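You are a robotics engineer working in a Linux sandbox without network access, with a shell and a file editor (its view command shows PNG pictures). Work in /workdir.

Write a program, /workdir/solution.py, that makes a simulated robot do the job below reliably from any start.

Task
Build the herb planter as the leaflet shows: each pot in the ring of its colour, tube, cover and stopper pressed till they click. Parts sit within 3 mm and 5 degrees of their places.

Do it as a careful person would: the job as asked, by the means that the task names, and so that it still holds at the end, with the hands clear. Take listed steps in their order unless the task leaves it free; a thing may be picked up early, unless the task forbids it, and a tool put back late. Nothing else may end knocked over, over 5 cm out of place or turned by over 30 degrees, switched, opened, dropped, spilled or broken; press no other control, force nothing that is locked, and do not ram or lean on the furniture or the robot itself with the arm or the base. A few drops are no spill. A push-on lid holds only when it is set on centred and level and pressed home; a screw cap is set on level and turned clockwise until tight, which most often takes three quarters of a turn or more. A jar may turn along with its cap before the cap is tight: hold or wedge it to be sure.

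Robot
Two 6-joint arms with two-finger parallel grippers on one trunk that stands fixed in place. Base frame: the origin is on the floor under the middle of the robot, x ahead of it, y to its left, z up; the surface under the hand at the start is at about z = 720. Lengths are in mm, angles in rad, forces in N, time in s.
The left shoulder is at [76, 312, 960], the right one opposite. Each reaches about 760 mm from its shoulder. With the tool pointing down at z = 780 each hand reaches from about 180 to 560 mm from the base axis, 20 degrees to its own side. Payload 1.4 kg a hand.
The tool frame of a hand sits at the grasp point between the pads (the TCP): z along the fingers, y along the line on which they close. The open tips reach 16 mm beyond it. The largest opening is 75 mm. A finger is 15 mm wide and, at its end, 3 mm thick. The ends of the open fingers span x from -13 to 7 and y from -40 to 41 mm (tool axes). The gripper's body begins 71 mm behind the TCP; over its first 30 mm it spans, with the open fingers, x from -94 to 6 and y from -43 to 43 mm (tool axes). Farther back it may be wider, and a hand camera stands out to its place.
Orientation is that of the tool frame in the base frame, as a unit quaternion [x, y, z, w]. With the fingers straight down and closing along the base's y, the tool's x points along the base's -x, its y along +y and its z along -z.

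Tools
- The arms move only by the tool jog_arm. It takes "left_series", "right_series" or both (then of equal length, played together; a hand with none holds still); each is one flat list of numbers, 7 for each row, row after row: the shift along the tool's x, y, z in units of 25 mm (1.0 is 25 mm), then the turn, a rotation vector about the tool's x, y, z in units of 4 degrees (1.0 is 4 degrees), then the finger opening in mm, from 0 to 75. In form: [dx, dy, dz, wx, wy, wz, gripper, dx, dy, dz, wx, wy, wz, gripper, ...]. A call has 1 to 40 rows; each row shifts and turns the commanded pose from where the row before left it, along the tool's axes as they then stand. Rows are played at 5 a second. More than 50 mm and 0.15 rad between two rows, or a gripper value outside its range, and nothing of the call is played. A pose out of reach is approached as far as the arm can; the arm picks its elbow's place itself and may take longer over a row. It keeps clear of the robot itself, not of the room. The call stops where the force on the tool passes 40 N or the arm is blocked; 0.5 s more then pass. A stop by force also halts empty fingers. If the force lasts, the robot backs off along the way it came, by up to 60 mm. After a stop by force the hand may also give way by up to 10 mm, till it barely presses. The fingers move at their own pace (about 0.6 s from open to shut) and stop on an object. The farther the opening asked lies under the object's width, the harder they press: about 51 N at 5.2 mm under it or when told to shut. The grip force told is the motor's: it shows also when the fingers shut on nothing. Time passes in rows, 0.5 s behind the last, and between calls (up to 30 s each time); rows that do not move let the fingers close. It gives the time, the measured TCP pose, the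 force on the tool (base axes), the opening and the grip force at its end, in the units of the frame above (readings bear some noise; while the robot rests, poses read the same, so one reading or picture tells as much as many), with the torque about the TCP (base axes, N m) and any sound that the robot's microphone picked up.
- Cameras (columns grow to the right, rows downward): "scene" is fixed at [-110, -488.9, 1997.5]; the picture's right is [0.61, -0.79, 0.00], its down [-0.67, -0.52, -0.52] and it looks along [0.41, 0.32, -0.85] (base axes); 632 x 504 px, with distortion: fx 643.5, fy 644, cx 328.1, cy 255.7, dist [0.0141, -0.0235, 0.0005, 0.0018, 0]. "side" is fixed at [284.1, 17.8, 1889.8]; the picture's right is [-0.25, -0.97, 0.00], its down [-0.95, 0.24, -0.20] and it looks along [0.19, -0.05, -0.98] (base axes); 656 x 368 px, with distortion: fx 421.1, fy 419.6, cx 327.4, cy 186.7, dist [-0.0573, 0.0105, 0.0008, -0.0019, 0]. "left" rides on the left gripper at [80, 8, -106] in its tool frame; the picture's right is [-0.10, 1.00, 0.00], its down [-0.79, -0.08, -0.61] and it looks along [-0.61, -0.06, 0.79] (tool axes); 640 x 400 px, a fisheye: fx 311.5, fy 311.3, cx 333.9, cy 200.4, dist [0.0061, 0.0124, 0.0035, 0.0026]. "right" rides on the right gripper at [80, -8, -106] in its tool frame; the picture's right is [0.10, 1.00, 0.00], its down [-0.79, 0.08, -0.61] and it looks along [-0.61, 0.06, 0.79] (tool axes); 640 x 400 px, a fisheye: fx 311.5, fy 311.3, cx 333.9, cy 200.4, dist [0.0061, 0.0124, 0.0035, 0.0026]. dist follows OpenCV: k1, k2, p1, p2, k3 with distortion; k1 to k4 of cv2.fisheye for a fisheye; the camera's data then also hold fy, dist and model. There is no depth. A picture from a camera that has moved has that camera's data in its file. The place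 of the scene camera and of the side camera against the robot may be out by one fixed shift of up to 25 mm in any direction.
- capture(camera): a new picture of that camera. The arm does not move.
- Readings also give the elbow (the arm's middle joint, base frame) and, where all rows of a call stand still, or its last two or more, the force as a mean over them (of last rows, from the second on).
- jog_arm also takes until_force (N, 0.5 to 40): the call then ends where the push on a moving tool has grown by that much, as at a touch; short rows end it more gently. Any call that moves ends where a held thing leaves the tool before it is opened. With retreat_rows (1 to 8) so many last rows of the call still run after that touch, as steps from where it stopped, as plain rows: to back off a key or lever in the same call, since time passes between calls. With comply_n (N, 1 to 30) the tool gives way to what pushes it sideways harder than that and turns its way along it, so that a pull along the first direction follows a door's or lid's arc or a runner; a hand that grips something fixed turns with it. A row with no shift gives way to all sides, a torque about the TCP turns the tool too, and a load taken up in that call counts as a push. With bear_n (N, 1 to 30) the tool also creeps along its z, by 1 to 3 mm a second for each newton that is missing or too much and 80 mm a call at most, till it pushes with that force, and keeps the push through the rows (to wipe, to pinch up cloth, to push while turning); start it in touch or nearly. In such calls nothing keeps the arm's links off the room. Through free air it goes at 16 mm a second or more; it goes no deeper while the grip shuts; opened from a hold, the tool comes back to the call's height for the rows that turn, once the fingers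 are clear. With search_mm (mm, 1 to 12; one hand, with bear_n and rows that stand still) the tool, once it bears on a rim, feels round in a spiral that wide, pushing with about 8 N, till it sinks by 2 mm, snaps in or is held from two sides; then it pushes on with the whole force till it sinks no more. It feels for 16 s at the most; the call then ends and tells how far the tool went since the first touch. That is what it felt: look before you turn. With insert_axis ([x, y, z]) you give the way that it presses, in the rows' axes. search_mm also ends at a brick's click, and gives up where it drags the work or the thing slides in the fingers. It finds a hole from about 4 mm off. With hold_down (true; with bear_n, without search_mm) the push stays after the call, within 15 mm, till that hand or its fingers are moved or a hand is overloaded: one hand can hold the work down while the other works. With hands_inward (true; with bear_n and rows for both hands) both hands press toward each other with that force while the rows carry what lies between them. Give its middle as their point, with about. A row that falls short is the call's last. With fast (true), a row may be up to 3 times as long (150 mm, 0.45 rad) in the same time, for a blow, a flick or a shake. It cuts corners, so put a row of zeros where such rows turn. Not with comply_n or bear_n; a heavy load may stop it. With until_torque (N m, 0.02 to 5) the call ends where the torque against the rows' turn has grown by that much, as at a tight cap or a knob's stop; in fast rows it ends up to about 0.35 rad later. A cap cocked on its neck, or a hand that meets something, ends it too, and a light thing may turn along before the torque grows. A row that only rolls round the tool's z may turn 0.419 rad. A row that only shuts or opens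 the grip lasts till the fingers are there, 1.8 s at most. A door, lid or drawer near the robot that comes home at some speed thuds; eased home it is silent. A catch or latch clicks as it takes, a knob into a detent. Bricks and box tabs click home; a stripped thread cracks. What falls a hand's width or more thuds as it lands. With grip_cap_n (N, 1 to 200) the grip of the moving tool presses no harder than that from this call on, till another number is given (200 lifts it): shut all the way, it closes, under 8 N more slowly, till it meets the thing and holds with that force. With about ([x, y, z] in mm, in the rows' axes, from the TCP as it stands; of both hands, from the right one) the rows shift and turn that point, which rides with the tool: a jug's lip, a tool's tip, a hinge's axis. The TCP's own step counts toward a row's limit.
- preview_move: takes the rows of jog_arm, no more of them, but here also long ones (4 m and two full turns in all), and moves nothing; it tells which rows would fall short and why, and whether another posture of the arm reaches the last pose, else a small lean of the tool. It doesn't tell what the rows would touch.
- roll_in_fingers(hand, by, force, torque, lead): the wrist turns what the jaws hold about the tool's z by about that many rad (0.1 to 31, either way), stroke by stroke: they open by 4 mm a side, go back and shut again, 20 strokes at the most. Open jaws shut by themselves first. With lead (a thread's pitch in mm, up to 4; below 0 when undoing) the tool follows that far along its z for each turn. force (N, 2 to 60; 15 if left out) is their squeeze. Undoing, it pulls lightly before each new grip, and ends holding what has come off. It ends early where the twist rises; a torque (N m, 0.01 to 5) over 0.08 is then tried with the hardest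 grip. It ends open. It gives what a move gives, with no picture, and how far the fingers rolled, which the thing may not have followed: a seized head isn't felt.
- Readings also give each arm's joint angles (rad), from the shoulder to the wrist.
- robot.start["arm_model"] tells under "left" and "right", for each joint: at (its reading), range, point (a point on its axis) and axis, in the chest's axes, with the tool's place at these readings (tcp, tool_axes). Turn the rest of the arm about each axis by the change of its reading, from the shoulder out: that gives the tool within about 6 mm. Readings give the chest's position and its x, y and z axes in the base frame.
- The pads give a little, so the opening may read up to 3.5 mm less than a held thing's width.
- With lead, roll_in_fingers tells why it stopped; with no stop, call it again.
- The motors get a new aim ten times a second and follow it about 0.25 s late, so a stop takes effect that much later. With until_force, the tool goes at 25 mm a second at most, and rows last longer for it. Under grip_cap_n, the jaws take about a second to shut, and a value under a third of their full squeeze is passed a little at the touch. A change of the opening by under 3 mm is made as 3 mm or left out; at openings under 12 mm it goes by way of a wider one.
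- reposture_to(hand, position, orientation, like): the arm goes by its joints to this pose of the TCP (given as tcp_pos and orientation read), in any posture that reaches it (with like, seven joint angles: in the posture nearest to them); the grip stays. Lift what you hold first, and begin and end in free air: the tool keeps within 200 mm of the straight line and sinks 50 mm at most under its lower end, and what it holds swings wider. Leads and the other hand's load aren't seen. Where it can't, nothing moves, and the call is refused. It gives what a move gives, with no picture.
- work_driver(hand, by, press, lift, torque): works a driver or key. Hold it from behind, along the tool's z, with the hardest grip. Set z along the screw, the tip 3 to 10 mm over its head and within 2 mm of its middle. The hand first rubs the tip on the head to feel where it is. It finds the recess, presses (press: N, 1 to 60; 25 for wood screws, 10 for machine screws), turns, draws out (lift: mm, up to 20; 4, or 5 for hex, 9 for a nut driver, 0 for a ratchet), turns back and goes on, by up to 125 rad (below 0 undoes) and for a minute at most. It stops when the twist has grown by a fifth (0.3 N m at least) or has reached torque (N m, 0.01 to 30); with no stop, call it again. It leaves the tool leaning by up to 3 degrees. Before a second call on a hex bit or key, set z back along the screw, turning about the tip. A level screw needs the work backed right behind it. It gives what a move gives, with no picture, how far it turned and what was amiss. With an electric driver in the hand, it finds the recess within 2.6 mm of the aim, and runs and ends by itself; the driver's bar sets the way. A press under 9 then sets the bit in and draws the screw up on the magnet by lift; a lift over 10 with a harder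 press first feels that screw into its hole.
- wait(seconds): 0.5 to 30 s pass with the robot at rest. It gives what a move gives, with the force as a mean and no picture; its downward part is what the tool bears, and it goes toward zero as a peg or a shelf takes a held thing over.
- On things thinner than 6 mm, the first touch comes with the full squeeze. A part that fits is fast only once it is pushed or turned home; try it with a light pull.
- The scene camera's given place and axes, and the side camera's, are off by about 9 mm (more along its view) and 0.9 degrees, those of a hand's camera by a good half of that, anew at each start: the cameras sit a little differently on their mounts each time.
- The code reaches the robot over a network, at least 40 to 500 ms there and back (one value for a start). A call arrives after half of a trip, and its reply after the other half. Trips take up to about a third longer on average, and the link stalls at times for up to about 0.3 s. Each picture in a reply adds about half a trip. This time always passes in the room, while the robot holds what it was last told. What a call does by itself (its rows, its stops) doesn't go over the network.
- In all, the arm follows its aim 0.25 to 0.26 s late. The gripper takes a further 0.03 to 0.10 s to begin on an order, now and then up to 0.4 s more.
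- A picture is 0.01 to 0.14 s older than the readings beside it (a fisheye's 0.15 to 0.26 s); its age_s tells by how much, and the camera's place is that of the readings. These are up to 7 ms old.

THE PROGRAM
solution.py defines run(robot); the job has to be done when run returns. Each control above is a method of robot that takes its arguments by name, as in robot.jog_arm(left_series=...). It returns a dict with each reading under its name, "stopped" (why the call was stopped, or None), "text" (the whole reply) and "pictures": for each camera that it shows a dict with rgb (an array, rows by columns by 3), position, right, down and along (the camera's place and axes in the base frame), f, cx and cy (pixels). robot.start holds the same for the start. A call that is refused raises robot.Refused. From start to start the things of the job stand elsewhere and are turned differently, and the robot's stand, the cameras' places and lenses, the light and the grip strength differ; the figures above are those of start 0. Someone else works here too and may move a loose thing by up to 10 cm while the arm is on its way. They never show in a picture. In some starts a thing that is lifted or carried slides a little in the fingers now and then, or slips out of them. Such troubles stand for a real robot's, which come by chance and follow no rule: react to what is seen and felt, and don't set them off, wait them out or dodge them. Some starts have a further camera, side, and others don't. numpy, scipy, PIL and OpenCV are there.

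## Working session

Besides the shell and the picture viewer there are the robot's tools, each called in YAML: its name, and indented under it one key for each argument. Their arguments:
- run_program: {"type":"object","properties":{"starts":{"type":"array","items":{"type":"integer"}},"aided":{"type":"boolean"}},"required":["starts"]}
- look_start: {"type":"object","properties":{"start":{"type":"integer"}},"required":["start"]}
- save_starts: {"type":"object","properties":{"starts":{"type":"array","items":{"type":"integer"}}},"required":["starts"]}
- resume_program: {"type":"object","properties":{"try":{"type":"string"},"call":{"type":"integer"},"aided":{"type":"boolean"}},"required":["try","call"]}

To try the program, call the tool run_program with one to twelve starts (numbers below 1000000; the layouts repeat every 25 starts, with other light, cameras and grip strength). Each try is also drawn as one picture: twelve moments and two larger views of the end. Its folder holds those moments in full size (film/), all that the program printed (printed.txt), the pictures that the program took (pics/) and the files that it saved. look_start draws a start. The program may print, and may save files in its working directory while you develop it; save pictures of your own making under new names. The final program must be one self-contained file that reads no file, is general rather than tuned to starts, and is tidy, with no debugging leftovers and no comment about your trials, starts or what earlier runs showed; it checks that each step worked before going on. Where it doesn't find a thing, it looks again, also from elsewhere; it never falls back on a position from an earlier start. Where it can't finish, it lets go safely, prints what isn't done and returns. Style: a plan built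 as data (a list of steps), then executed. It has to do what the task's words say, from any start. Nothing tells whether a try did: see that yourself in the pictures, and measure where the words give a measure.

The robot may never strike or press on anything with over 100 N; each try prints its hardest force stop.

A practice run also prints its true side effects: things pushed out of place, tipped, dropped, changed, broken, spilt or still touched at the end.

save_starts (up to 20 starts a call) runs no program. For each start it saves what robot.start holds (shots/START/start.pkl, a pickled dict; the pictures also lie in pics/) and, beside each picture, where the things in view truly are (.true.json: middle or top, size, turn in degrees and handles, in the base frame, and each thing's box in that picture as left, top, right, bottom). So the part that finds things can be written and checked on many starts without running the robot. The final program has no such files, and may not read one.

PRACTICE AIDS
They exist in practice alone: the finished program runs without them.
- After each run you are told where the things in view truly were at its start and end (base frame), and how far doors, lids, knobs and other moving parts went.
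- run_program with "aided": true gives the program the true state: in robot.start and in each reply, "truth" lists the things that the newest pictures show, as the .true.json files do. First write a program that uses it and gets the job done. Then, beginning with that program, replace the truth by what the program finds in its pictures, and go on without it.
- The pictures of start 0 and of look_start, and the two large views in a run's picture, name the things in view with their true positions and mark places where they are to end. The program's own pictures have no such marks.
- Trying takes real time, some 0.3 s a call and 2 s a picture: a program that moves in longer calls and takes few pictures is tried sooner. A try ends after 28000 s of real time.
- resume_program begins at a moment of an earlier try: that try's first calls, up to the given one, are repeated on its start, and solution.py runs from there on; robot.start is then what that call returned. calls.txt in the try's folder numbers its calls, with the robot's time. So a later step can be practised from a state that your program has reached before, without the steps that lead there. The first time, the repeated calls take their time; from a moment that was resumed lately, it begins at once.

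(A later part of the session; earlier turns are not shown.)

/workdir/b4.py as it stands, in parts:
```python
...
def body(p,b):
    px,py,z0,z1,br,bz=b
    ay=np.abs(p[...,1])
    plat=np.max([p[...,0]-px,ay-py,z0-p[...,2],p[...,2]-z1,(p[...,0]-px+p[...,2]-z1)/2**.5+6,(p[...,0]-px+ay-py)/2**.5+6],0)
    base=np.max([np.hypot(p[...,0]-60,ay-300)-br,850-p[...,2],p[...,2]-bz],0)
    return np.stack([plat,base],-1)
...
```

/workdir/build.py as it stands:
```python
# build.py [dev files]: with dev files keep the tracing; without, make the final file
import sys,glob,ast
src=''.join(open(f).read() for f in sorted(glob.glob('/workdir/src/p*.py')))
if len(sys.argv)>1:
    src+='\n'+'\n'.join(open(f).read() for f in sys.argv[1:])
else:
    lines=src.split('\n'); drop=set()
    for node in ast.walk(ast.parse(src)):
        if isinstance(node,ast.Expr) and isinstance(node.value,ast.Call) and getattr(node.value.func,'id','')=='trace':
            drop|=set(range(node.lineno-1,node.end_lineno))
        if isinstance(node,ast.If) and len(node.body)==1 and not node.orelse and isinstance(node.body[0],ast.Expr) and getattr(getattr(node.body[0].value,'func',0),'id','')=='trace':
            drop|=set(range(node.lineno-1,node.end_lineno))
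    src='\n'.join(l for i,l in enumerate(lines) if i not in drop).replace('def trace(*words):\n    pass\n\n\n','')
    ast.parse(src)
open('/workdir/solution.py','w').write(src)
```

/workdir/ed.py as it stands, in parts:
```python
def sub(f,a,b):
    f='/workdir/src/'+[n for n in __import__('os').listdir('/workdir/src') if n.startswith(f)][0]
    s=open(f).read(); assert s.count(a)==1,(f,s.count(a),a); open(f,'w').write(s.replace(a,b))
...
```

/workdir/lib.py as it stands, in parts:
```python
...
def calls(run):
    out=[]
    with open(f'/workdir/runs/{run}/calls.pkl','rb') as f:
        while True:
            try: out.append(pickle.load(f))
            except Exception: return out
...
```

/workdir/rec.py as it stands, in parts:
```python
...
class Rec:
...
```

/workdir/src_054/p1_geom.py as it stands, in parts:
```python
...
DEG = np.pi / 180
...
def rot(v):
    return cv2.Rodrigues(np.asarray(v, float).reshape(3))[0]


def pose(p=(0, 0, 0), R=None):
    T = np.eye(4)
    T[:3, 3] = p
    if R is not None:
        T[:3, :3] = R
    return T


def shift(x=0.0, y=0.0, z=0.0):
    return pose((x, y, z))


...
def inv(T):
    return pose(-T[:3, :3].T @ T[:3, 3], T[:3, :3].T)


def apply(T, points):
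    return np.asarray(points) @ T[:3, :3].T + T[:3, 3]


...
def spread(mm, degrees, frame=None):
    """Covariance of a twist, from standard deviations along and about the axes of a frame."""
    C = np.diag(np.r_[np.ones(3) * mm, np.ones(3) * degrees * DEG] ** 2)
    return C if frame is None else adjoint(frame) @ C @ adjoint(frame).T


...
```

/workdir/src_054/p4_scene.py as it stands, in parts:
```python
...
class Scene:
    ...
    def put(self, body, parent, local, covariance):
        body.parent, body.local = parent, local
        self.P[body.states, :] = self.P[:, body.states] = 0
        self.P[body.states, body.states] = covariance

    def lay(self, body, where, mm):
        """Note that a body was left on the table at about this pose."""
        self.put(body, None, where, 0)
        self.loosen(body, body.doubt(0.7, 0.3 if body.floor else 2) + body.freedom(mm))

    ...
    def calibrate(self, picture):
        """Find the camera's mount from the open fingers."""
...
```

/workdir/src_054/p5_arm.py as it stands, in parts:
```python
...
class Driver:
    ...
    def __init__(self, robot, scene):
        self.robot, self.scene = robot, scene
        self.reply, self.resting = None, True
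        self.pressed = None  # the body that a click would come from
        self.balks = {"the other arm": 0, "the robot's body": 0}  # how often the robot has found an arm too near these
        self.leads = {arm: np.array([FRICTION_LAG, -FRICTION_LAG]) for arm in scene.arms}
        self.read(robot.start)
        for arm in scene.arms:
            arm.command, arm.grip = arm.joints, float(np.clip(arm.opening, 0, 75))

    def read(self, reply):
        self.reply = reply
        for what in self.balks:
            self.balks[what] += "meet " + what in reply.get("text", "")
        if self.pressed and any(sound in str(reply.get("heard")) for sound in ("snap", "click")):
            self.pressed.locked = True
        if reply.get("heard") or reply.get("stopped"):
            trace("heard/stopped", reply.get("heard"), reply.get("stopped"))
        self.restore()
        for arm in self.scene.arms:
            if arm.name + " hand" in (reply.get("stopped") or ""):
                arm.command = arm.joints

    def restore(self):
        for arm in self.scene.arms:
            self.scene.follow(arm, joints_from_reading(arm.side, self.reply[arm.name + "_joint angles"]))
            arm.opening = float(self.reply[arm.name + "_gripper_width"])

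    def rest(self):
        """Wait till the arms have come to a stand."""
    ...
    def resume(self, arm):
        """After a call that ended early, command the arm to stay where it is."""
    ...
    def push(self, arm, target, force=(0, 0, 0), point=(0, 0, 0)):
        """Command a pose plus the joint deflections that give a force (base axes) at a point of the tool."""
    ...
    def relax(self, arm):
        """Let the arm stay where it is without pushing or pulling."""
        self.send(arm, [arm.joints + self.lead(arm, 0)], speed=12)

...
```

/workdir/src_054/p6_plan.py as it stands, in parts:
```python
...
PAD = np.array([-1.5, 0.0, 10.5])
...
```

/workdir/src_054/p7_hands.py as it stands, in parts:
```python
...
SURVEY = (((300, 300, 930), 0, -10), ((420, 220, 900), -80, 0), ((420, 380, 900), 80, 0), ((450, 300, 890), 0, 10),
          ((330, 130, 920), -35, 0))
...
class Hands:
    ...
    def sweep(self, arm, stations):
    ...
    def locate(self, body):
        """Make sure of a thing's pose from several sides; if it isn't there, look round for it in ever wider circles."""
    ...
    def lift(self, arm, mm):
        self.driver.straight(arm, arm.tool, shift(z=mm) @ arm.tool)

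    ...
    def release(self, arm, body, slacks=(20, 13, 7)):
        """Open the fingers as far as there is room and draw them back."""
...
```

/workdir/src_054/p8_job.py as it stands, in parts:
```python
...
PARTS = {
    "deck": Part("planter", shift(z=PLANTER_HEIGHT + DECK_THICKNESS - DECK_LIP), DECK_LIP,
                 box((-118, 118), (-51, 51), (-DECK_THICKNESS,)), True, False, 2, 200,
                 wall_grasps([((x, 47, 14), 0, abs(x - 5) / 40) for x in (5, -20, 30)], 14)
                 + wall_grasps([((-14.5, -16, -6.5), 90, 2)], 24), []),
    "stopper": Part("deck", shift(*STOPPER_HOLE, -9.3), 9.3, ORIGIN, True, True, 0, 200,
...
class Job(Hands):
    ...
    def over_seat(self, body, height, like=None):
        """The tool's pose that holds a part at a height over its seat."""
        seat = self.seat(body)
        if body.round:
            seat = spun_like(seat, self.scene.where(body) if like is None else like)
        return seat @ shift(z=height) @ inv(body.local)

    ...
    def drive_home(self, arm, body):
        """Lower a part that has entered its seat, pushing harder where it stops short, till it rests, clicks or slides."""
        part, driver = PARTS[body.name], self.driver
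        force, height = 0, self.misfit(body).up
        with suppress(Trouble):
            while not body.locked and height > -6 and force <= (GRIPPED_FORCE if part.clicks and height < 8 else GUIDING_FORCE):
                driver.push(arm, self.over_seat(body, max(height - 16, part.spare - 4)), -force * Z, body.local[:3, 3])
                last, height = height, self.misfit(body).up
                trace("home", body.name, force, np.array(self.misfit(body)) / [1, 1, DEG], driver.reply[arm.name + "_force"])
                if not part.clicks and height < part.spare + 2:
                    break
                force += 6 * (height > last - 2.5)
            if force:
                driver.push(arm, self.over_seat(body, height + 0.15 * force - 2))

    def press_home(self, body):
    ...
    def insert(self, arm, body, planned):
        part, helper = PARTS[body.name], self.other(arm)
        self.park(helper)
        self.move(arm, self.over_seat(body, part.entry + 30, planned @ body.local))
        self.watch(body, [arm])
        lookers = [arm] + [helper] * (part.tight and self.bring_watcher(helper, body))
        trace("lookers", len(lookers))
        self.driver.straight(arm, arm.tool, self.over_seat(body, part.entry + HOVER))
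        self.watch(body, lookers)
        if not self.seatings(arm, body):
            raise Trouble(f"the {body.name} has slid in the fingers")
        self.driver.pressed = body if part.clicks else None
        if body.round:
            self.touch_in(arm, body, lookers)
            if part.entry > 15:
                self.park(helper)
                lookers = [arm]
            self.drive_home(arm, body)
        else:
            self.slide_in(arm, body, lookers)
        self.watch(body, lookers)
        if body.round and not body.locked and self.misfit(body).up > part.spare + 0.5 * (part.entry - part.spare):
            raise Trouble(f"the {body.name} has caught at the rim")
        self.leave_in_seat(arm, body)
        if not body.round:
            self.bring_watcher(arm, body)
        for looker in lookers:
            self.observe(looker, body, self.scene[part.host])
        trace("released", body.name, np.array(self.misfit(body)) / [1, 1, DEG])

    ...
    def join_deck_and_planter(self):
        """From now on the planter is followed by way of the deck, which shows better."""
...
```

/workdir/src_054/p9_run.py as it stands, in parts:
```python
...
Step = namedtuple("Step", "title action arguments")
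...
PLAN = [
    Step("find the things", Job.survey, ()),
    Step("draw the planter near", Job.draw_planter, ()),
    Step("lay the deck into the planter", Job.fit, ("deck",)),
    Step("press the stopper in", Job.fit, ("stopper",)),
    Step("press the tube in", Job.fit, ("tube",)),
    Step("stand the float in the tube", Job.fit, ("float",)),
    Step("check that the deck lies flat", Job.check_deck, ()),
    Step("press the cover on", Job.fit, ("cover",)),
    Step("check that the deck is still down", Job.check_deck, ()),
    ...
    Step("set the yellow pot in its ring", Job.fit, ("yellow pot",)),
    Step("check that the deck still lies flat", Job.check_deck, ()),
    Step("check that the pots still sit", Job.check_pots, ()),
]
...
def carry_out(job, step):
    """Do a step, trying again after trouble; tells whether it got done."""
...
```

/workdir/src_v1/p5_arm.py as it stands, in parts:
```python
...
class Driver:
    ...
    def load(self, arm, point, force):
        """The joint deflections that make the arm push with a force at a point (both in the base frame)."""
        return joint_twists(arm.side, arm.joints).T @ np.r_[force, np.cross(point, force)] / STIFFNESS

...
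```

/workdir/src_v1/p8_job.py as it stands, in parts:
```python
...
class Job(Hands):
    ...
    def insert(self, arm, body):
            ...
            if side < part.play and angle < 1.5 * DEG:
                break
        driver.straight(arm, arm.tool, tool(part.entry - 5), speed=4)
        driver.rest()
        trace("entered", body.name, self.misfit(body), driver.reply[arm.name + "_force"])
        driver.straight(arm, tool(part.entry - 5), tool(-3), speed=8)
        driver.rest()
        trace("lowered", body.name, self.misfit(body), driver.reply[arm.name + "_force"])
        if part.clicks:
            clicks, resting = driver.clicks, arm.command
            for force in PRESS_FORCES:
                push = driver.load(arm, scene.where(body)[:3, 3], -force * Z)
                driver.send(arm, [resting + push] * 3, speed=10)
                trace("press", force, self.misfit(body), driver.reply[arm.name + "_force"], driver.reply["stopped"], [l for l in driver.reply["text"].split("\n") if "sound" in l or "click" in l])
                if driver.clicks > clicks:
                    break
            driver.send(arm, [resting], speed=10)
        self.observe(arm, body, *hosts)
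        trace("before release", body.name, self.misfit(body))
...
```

```bash
cd /workdir && export OMP_NUM_THREADS=1; grep -h -o "heard/stopped [^ ]*\( [a-z]*\)\?" runs/*/trace.txt | awk '{print $2}' | sort | uniq -c; grep -l "heard/stopped.*pop" runs/*/trace.txt; grep -n -B6 -A6 "heard/stopped.*pop" runs/*/trace.txt | cut -c1-220 | head -70; python - <<'E'
import pickle
with open('runs/054_start132/calls.pkl','rb') as h:
    seen=set()
    try:
        while True:
            k,a,r=pickle.load(h)
            if k not in seen: seen.add(k); print(k,[x for x in r if not x.startswith(('left','right'))])
    except EOFError: pass
E
```

```text
     37 None
    314 snap
      1 thud
      3 thud,
start ['stopped', 'text', 'time_s', 'chest position', 'chest axes', 'truth', 'pictures', 'arm_model']
jog_arm ['stopped', 'text', 'time_s', 'chest position', 'chest axes', 'truth', 'pictures']
wait ['stopped', 'text', 'time_s', 'chest position', 'chest axes', 'truth', 'pictures']
capture ['stopped', 'text', 'taken', 'truth', 'pictures']
reposture_to ['stopped', 'text', 'time_s', 'chest position', 'chest axes', 'stops so far', 'truth', 'pictures']
```

```bash
cd /workdir && for r in 054_start124 054_start126 054_start128 054_start130 054_start133; do echo == $r; grep -E "\] (home|press|heard|before release|released) " runs/$r/trace.txt | grep -E "stopper|tube|cover|snap" | grep -v "released float" | cut -c1-150; done | head -120; grep -n "locked" src/*.py | cut -c1-170
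```

```text
== 054_start124
[302] home stopper 0 [ 0.16 -2.88  0.35] [-0.6, -0.8, 2.5]
[304] home stopper 0 [ 0.92 -2.07  0.2 ] [1.9, -1.6, 3.1]
[306] home stopper 6 [ 1.81 -3.54  0.75] [-0.5, -1.1, 8.8]
[308] home stopper 12 [ 1.97 -4.79  0.85] [1.1, -0.7, 14.3]
[310] home stopper 18 [ 2.28 -6.87  0.91] [-0.7, -0.7, 17.9]
[314] before release stopper [ 0.08 -3.2   1.72]
[320] released stopper [0.42 0.45 0.03]  T:stopper [367.0, 88.0, 800.0] y-49 t0  T:deck [396.0, -12.0, 803.0] y-89 t0
[439] home tube 0 [ 1.68 39.1   0.18] [-0.5, 0.0, 1.5]
[441] home tube 0 [ 0.98 25.62  0.12] [-1.9, 0.3, 0.5]
[443] home tube 0 [ 2.84 13.66  0.17] [1.0, 0.2, 2.0]
[445] home tube 0 [1.56 2.01 0.12] [-0.2, 0.2, 4.4]
[447] home tube 0 [3.1  2.2  0.27] [0.4, 0.4, 5.1]
[449] home tube 6 [1.93 0.82 0.25] [0.1, -0.6, 10.6]
[451] home tube 12 [ 1.84 -0.38  0.03] [0.0, 0.2, 16.4]
[453] home tube 18 [ 1.5  -2.42  0.23] [0.3, -1.1, 20.6]
[456] before release tube [0.38 0.45 0.59]
[461] released tube [0.32 0.14 0.23]  T:tube [415.0, 89.0, 780.0] y164 t0  T:deck [395.0, -12.0, 803.0] y-89 t0
[622] home cover 0 [1.77 0.98 0.88] [-2.0, 1.4, 3.3]
[624] home cover 0 [0.96 1.02 0.85] [-1.7, 0.4, 2.6]
[626] home cover 6 [ 1.16 -0.19  0.72] [1.9, 0.6, 11.0]
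[631] before release cover [1.58 1.74 1.33]
[637] released cover [1.62 1.87 0.73]  T:cover [417.0, 88.0, 839.0] y-105 t0  T:tube [417.0, 88.0, 780.0] y163 t0
[666] press cover 12 [-0.79  2.32 53.09] [0.2, -0.5, 16.2]
== 054_start126
[203] home stopper 0 [2.1  0.56 0.52] [2.0, 0.0, 7.9]
[205] home stopper 6 [ 1.6  -0.95  0.33] [1.7, -0.9, 13.0]
[209] before release stopper [0.73 0.74 0.68]
[215] released stopper [0.29 0.41 0.07]  T:stopper [360.0, 134.0, 800.0] y-156 t0  T:deck [390.0, 34.0, 803.0] y-89 t0
[294] home tube 0 [ 0.39 33.6   0.17] [0.5, 0.5, 1.5]
[296] home tube 0 [ 0.28 18.65  0.16] [-0.3, 0.0, 0.9]
[298] home tube 0 [1.2  4.75 0.34] [0.2, 0.6, 1.2]
[300] home tube 0 [1.44 3.85 0.36] [-1.5, 1.4, 7.0]
[302] home tube 6 [1.26 2.81 0.31] [-0.7, 0.9, 12.6]
[304] home tube 12 [0.55 1.82 0.15] [-1.3, 0.4, 18.2]
[306] home tube 18 [ 2.51 -1.    0.49] [-2.3, 1.2, 21.9]
[308] home tube 18 [ 2.26 -1.79  0.49] [-3.0, 1.9, 22.1]
[310] home tube 24 [ 2.9  -3.69  0.49] [-3.1, 1.6, 27.2]
[313] before release tube [1.87 1.78 0.99]
[318] released tube [0.97 2.77 0.26]  T:tube [410.0, 134.0, 781.0] y55 t0  T:deck [390.0, 34.0, 803.0] y-89 t0
[346] press tube 12 [ 0.49 -1.38 81.9 ] [1.4, -0.5, 18.4]
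[501] home cover 0 [1.35 1.83 0.26] [0.5, -1.2, 6.0]
[503] home cover 6 [0.67 0.71 0.22] [0.5, 0.7, 13.2]
[505] home cover 12 [ 1.55 -0.49  0.21] [-0.4, 0.3, 17.3]
[507] home cover 18 [ 0.66 -2.04  0.39] [-0.4, -0.1, 22.4]
[511] before release cover [0.39 0.71 0.21]
[517] released cover [0.07 0.47 0.11]  T:cover [410.0, 135.0, 838.0] y98 t0  T:tube [410.0, 135.0, 780.0] y55 t0
== 054_start128
[257] home stopper 0 [0.74 2.   0.43] [-4.6, 2.7, 4.4]
[259] home stopper 6 [2.24 0.09 0.41] [-0.6, -0.1, 12.3]
[263] before release stopper [0.29 0.75 0.85]
[269] released stopper [0.27 0.4  0.03]  T:stopper [363.0, 107.0, 800.0] y-136 t0  T:deck [389.0, 6.0, 803.0] y-91 t0
[378] home tube 0 [ 1.17 36.74  0.15] [1.2, 0.6, 1.1]
[380] home tube 0 [ 1.05 22.58  0.12] [0.0, 0.0, 1.1]
[382] home tube 0 [1.73 8.5  0.39] [-0.5, -1.6, 0.6]
[384] home tube 0 [0.62 1.05 0.11] [-1.0, 0.1, 5.9]
[386] home tube 0 [0.59 1.04 0.11] [-0.3, -0.4, 4.8]
[388] home tube 6 [ 1.81 -0.21  0.21] [0.5, -0.6, 11.4]
[390] home tube 12 [ 1.25 -1.    0.31] [-0.7, 0.1, 17.7]
[392] home tube 18 [ 2.06 -2.16  0.34] [-2.3, 0.4, 22.0]
[395] before release tube [0.92 1.2  0.35]
[400] released tube [0.16 0.1  0.12]  T:tube [412.0, 106.0, 780.0] y-31 t0  T:deck [388.0, 7.0, 803.0] y-91 t0
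[607] home cover 0 [1.07 2.06 0.42] [0.3, 0.7, 4.1]
[609] home cover 6 [0.61 0.32 0.27] [-0.5, 0.8, 10.1]
[611] home cover 12 [ 1.23 -1.02  0.08] [0.1, -1.5, 17.2]
[617] before release cover [6.46 6.25 1.33]
[623] released cover [0.1  0.12 0.12]  T:cover [405.0, 107.0, 838.0] y104 t0  T:tube [405.0, 107.0, 780.0] y-29 t0
== 054_start130
[203] home stopper 0 [0.41 1.58 0.31] [2.9, -1.4, 2.8]
[205] home stopper 6 [ 0.9  -0.01  0.22] [1.1, 0.0, 13.3]
[207] home stopper 12 [ 0.5  -0.39  0.21] [0.3, -0.6, 16.2]
[209] home stopper 18 [ 1.11 -2.55  0.12] [0.4, 1.0, 22.9]
[213] before release stopper [0.46 0.53 0.22]
[219] released stopper [0.29 0.41 0.06]  T:stopper [369.0, 109.0, 800.0] y-44 t0  T:deck [395.0, 8.0, 803.0] y-91 t0
[322] home tube 0 [ 0.2  33.34  0.3 ] [0.9, -0.5, 0.9]
[324] home tube 0 [ 0.98 17.83  0.19] [0.6, 0.5, 1.7]
[326] home tube 0 [0.32 2.18 0.12] [-0.3, -0.2, 1.0]
[328] home tube 0 [0.38 1.7  0.17] [1.0, -0.2, 5.7]
[330] home tube 6 [0.49 0.47 0.1 ] [0.1, -1.4, 12.6]
[332] home tube 12 [ 1.34 -1.47  0.14] [1.3, -0.2, 17.2]
[335] before release tube [1.21 0.51 1.12]
[340] released tube [0.12 0.1  0.2 ]  T:tube [418.0, 108.0, 780.0] y17 t0  T:deck [395.0, 9.0, 803.0] y-90 t0
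[485] home cover 0 [1.01 2.17 0.37] [0.6, -0.1, 6.3]
[487] home cover 6 [0.93 0.74 0.23] [0.0, -0.9, 12.7]
[489] home cover 12 [ 1.11 -0.58  0.23] [-0.9, -1.0, 17.1]
[491] home cover 18 [ 1.69 -1.75  0.32] [-0.3, -0.3, 22.9]
[495] before release cover [0.16 1.24 0.33]
[501] released cover [0.04 0.39 0.12]  T:cover [418.0, 108.0, 838.0] y59 t0  T:tube [418.0, 108.0, 780.0] y17 t0
== 054_start133
[290] home stopper 0 [2.26 1.67 1.63] [-2.6, -1.7, 4.3]
[292] home stopper 6 [ 1.72 -0.23  1.15] [-1.8, -1.2, 11.1]
[294] home stopper 12 [ 1.83 -1.28  1.06] [-1.3, -0.5, 15.9]
[296] home stopper 18 [ 2.28 -2.74  1.04] [-2.7, -1.8, 22.6]
[300] before release stopper [1.3  0.85 1.51]
[306] released stopper [0.46 0.36 0.1 ]  T:stopper [354.0, 85.0, 800.0] y-26 t0  T:deck [379.0, -16.0, 803.0] y-92 t0
[395] home tube 0 [ 0.79 33.7   0.48] [-0.7, 0.6, 0.7]
[397] home tube 0 [ 0.91 19.05  0.19] [-0.4, 0.5, 1.2]
[399] home tube 0 [0.85 3.48 0.32] [0.4, 1.2, 1.0]
[401] home tube 0 [1.42 1.69 0.38] [-0.3, 1.7, 4.7]
[403] home tube 6 [2.3  0.75 0.41] [0.2, 0.3, 10.9]
[405] home tube 12 [ 1.34 -0.54  0.46] [-0.9, 0.3, 17.7]
[407] home tube 18 [ 4.52 -1.66  1.28] [0.7, 3.4, 23.3]
[410] before release tube [0.72 1.01 1.02]
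[415] released tube [0.16 0.14 0.16]  T:tube [397.0, 85.0, 780.0] y87 t0  T:deck [374.0, -15.0, 803.0] y-91 t0
[584] home cover 0 [0.32 0.45 0.05] [-1.7, 1.1, 3.8]
[586] home cover 6 [ 1.64 -0.46  0.34] [0.4, -0.9, 11.9]
[588] home cover 12 [ 1.47 -0.89  0.4 ] [-0.8, 0.8, 16.0]
[590] home cover 18 [ 2.45 -2.97  0.58] [-0.6, 1.0, 21.6]
[594] before release cover [0.17 0.51 0.26]
[600] released cover [0.07 0.17 0.15]  T:cover [398.0, 85.0, 838.0] y76 t0  T:tube [398.0, 85.0, 780.0] y87 t0
src/p4_scene.py:20:        self.round, self.misses, self.locked = isinstance(shape, Lathe), 0, False
src/p4_scene.py:204:        movable = isinstance(item, Body) and not item.fixed and not item.locked and fit.quality > FOUND
src/p4_scene.py:239:        for mm in (1,) if body.fixed or body.locked else (1, 5):
src/p5_arm.py:37:            self.pressed.locked = True
src/p7_hands.py:59:            if body.locked and marks[body]:
src/p8_job.py:231:            return body.locked
src/p8_job.py:365:            if body.locked or self.misfit(body).aside < near_enough:
src/p8_job.py:369:                if self.depth(body) > 4.5 or body.locked:
src/p8_job.py:409:            while not body.locked and height > -6 and force <= (GRIPPED_FORCE if part.clicks and height < 8 else GUIDING_FORCE):
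src/p8_job.py:433:            for force in itertools.takewhile(lambda _: not body.locked, PRESS_FORCES):
src/p8_job.py:440:            if body.locked:
src/p8_job.py:442:        if not body.locked:
src/p8_job.py:480:        if body.round and not body.locked and self.misfit(body).up > part.spare + 0.5 * (part.entry - part.spare):
src/p8_job.py:493:        if body.locked or body.round and not part.clicks and self.misfit(body).up < part.spare + 4:
src/p8_job.py:494:            play = spread(0.3, 0.3) if body.locked else spread(1.2, 1.5)
src/p8_job.py:561:            elif body.locked:
```

```bash
cd /workdir && export OMP_NUM_THREADS=1; grep -h "heard/stopped thud" runs/*/trace.txt; sed -n 8,30p src/p4_scene.py; cat ed.py; grep -h "\] press " runs/*/trace.txt | awk '{print $3,$4}' | sort | uniq -c
```

```text
[250] heard/stopped thud, thud None
[748] heard/stopped thud, thud None
[714] heard/stopped thud, thud, thud, thud stopped in row 6 (left hand): the held thing left the tool; the commanded pose is now the measured one
[77] heard/stopped thud stopped in row 6 (left hand): the held thing left the tool; the commanded pose is now the measured one

class Body:
    """A thing whose pose is estimated in its parent's frame (no parent: the base frame; no pose: not found yet).

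    It is first looked for in its area.  The slack (mm) is how far its shape may differ from the model.  The floor is
    the height that it stands on, if that is known; the top is the height at which it bears other things, if it does.
    """

    def __init__(self, name, shape, area=AREA, slack=0.2, fixed=False, floor=None, top=None):
        self.name, self.shape, self.area, self.slack = name, shape, area, slack
        self.fixed, self.floor, self.top = fixed, floor, top
        self.parent = self.local = self.states = None
        self.round, self.misses, self.locked = isinstance(shape, Lathe), 0, False

    @property
    def placed(self):
        return self.local is not None and (not isinstance(self.parent, Body) or self.parent.placed)

    @property
    def holder(self):
        """The arm that carries it, if any, even by way of another body."""
        return self.parent.holder if isinstance(self.parent, Body) else self.parent

def sub(f,a,b):
    f='/workdir/src/'+[n for n in __import__('os').listdir('/workdir/src') if n.startswith(f)][0]
    s=open(f).read(); assert s.count(a)==1,(f,s.count(a),a); open(f,'w').write(s.replace(a,b))
def between(f,a,b,new):
    f='/workdir/src/'+[n for n in __import__('os').listdir('/workdir/src') if n.startswith(f)][0]
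    s=open(f).read(); i=s.index(a); j=s.index(b,i+1) if b else len(s); open(f,'w').write(s[:i]+new+s[j:])
      1 10 (np.float64(0.6253042419928234),
      1 10 (np.float64(2.1409203587406522),
      1 18 (np.float64(1.9709825470396871),
      1 18 (np.float64(5.583423058364801),
      1 26 (np.float64(4.673849747375751),
      1 26 (np.float64(5.321318905680837),
      1 33 (np.float64(4.747612141065454),
      1 33 (np.float64(6.426553395919453),
     12 cover 12
      4 cover 20
      1 cover 28
      1 cover 35
      9 stopper 12
      5 stopper 20
      3 tube 12
      1 tube 20
```

```bash
cd /workdir && export OMP_NUM_THREADS=1; python - <<'E'
from ed import *
sub('p4','''        self.round, self.misses, self.locked = isinstance(shape, Lathe), 0, False

''','''        self.round, self.misses, self.clicks_due = isinstance(shape, Lathe), 0, 1

    @property
    def locked(self):
        return not self.clicks_due

''')
sub('p5','''        self.pressed = None  # the body that a click would come from
''','''        self.pressed = None  # the body whose latch would be heard: it clicks as it takes and pops as it comes loose
''')
sub('p5','''        if self.pressed and any(sound in str(reply.get("heard")) for sound in ("snap", "click")):
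            self.pressed.locked = True
''','''        if self.pressed:
            count = str(reply.get("heard")).count
            self.pressed.clicks_due = max(0, self.pressed.clicks_due + count("pop") - count("snap") - count("click"))
''')
sub('p8','''            if force:
                driver.push(arm, self.over_seat(body, height + 0.15 * force - 2))
''','''            if body.locked:
                driver.relax(arm)  # drawing back could pull it out of its latch
            elif force:
                driver.push(arm, self.over_seat(body, height + 0.15 * force - 2))
''')
sub('p8','''        self.driver.pressed = body if part.clicks else None
''','''        if part.clicks:
            self.driver.pressed = body
''')
sub('p9','''    Step("check that the deck lies flat", Job.check_deck, ()),
''','''    Step("check that the tube is still latched", Job.fit, ("tube",)),
    Step("check that the deck lies flat", Job.check_deck, ()),
''')
sub('p9','''    Step("check that the deck still lies flat", Job.check_deck, ()),
''','''    Step("check that the cover is still latched", Job.fit, ("cover",)),
    Step("check that the deck still lies flat", Job.check_deck, ()),
''')
E
cat > t_probe4.py <<'E'
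def run(robot):
    rec=Rec(robot)
    job=Job(rec); sc=job.scene; job.planner.front=230
    def tr(tag): print(tag,{n:(t['centre'],t['tilt']) for n,t in rec.truth.items() if n in ('planter deck','gauge tube','gauge cover','level float')}, 'due',sc['tube'].clicks_due,'heard',job.driver.reply.get('heard'),job.driver.reply['left_force'])
    right,left=job.arms
    sc.lay(sc['planter'],pose((390,10,720),rot(Z*-91*DEG)),3)
    sc.lay(sc['deck'],pose((391,9,798),rot(Z*-91*DEG)),3)
    job.join_deck_and_planter()
    sc.put(sc['stopper'],sc['deck'],PARTS['stopper'].seat,spread(.3,.3)); sc['stopper'].clicks_due=0
    sc.put(sc['pot board'],None,pose((455,290,720),rot(Z*-90*DEG)),0)
    sc.put(sc['parts board'],None,pose((436,-321,720),rot(Z*-89*DEG)),0)
    for n,p in (('orange pot',(568,169,730)),('purple pot',(309,219,730)),('yellow pot',(347,360,730))): sc.lay(sc[n],pose(p),3)
    tube=sc['tube']; left.grip=0.0; tube.clicks_due=0; job.driver.pressed=tube
    tr('start')
    for arm in job.arms: job.driver.resume(arm)
    job.driver.rest(); rec.capture(camera='left'); tr('slack')
    pad=apply(left.tool,PAD)
    sc.put(tube,left,inv(left.tool)@pose(pad-70*Z),spread(2,3)); job.grasps[left]=PARTS['tube'].grasps[2]; job.squeezes[tube]=200
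    for mm in (3,4,5):
        if tube.locked:
            job.lift(left,mm); rec.capture(camera='left'); tr('lifted'); job.driver.rest()
    job.driver.push(left,shift(z=-5)@left.tool)
    sc.put(tube,sc['deck'],PARTS['tube'].seat,spread(1,1)); job.release(left,tube)
    for arm in job.arms:
        for p in job.sweep(arm,SURVEY): sc.calibrate(p)
        job.driver.restore()
    job.locate(sc['deck']); tr('released')
    print(carry_out(job,PLAN[4])); job.locate(sc['deck']); tr('after the step')
E
python build.py rec.py t_probe4.py
```

```text
(no output)
```

resume_program:
  try: "runs/055_start105"
  call: 313
  aided: true

```text
start 105: the program ran to its end; ended at 618 s after 91 calls; force stops 0; side effects: none; picture: runs/061_start105/film.png
truly, at the start (base frame, mm): teal planter middle [546.0, -6.0, 755.0], turned -84.0 degrees; planter deck middle [368.0, -274.0, 751.0], turned -93.0 degrees; basil pot middle [568.0, 169.0, 778.0], turned 94.0 degrees; purple basil pot middle [309.0, 219.0, 777.0], turned 119.0 degrees; oregano pot middle [347.0, 360.0, 776.0], turned -122.0 degrees; level float middle [516.0, -329.0, 779.0], turned -89.0 degrees; gauge tube middle [616.0, -408.0, 740.0], turned -87.0 degrees; gauge cover middle [509.0, -402.0, 747.0], turned -55.0 degrees; filler stopper middle [539.0, 369.0, 741.0], turned -150.0 degrees; planter parts board middle [436.0, -321.0, 734.0], turned -89.0 degrees; herb pot board middle [455.0, 290.0, 725.0], turned -90.0 degrees
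truly, at the end (base frame, mm): teal planter middle [390.0, 10.0, 755.0], turned -91.0 degrees; planter deck middle [391.0, 9.0, 803.0], turned -91.0 degrees; basil pot middle [568.0, 169.0, 778.0], turned 94.0 degrees; purple basil pot middle [309.0, 219.0, 777.0], turned 119.0 degrees; oregano pot middle [347.0, 360.0, 776.0], turned -122.0 degrees; level float middle [516.0, -329.0, 779.0], turned -89.0 degrees; gauge tube middle [414.0, 109.0, 780.0], turned 17.0 degrees; gauge cover middle [509.0, -402.0, 747.0], turned -55.0 degrees; filler stopper middle [364.0, 110.0, 800.0], turned -105.0 degrees; planter parts board middle [436.0, -321.0, 734.0], turned -89.0 degrees; herb pot board middle [455.0, 290.0, 725.0], turned -90.0 degrees; planter leaflet middle [769.0, -168.0, 853.0], turned -96.0 degrees
start {'planter deck': ([391.0, 9.0, 804.0], 0), 'level float': ([516.0, -329.0, 779.0], 0), 'gauge tube': ([414.0, 109.0, 781.0], 0), 'gauge cover': ([509.0, -402.0, 747.0], 90)} due 0 heard snap [-3.1, 1.2, 21.9]
slack {'planter deck': ([391.0, 9.0, 803.0], 0), 'level float': ([516.0, -329.0, 779.0], 0), 'gauge tube': ([414.0, 109.0, 781.0], 0), 'gauge cover': ([509.0, -402.0, 747.0], 90)} due 1 heard pop [0.4, -0.2, 0.9]
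released {'planter deck': ([391.0, 9.0, 803.0], 0), 'level float': ([516.0, -329.0, 779.0], 0), 'gauge tube': ([414.0, 109.0, 781.0], 0), 'gauge cover': ([509.0, -402.0, 747.0], 90)} due 1 heard None [2.8, -2.4, 0.6]
True
after the step {'planter deck': ([391.0, 9.0, 803.0], 0), 'level float': ([516.0, -329.0, 779.0], 0), 'gauge tube': ([414.0, 109.0, 780.0], 0), 'gauge cover': ([509.0, -402.0, 747.0], 90)} due 0 heard None [-4.7, 3.6, -1.3]
```

```bash
cd /workdir && export OMP_NUM_THREADS=1; grep -n "clicks_due\|drawing back" src/*.py | cut -c1-160; python build.py && python lint.py; cp solution.py final_062.py; python build.py rec.py t_job.py; cat t_job.py; df -h . | tail -1
```

```text
src/p4_scene.py:20:        self.round, self.misses, self.clicks_due = isinstance(shape, Lathe), 0, 1
src/p4_scene.py:24:        return not self.clicks_due
src/p5_arm.py:38:            self.pressed.clicks_due = max(0, self.pressed.clicks_due + count("pop") - count("snap") - count("click"))
src/p8_job.py:417:                driver.relax(arm)  # drawing back could pull it out of its latch
_run=run
def run(robot):
    import time
    t=time.time()
    try: _run(Rec(robot))
    finally: trace('real time',round(time.time()-t),'cpu',round(time.process_time()))
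/dev/vda        252G   31G   51G  38% /
```

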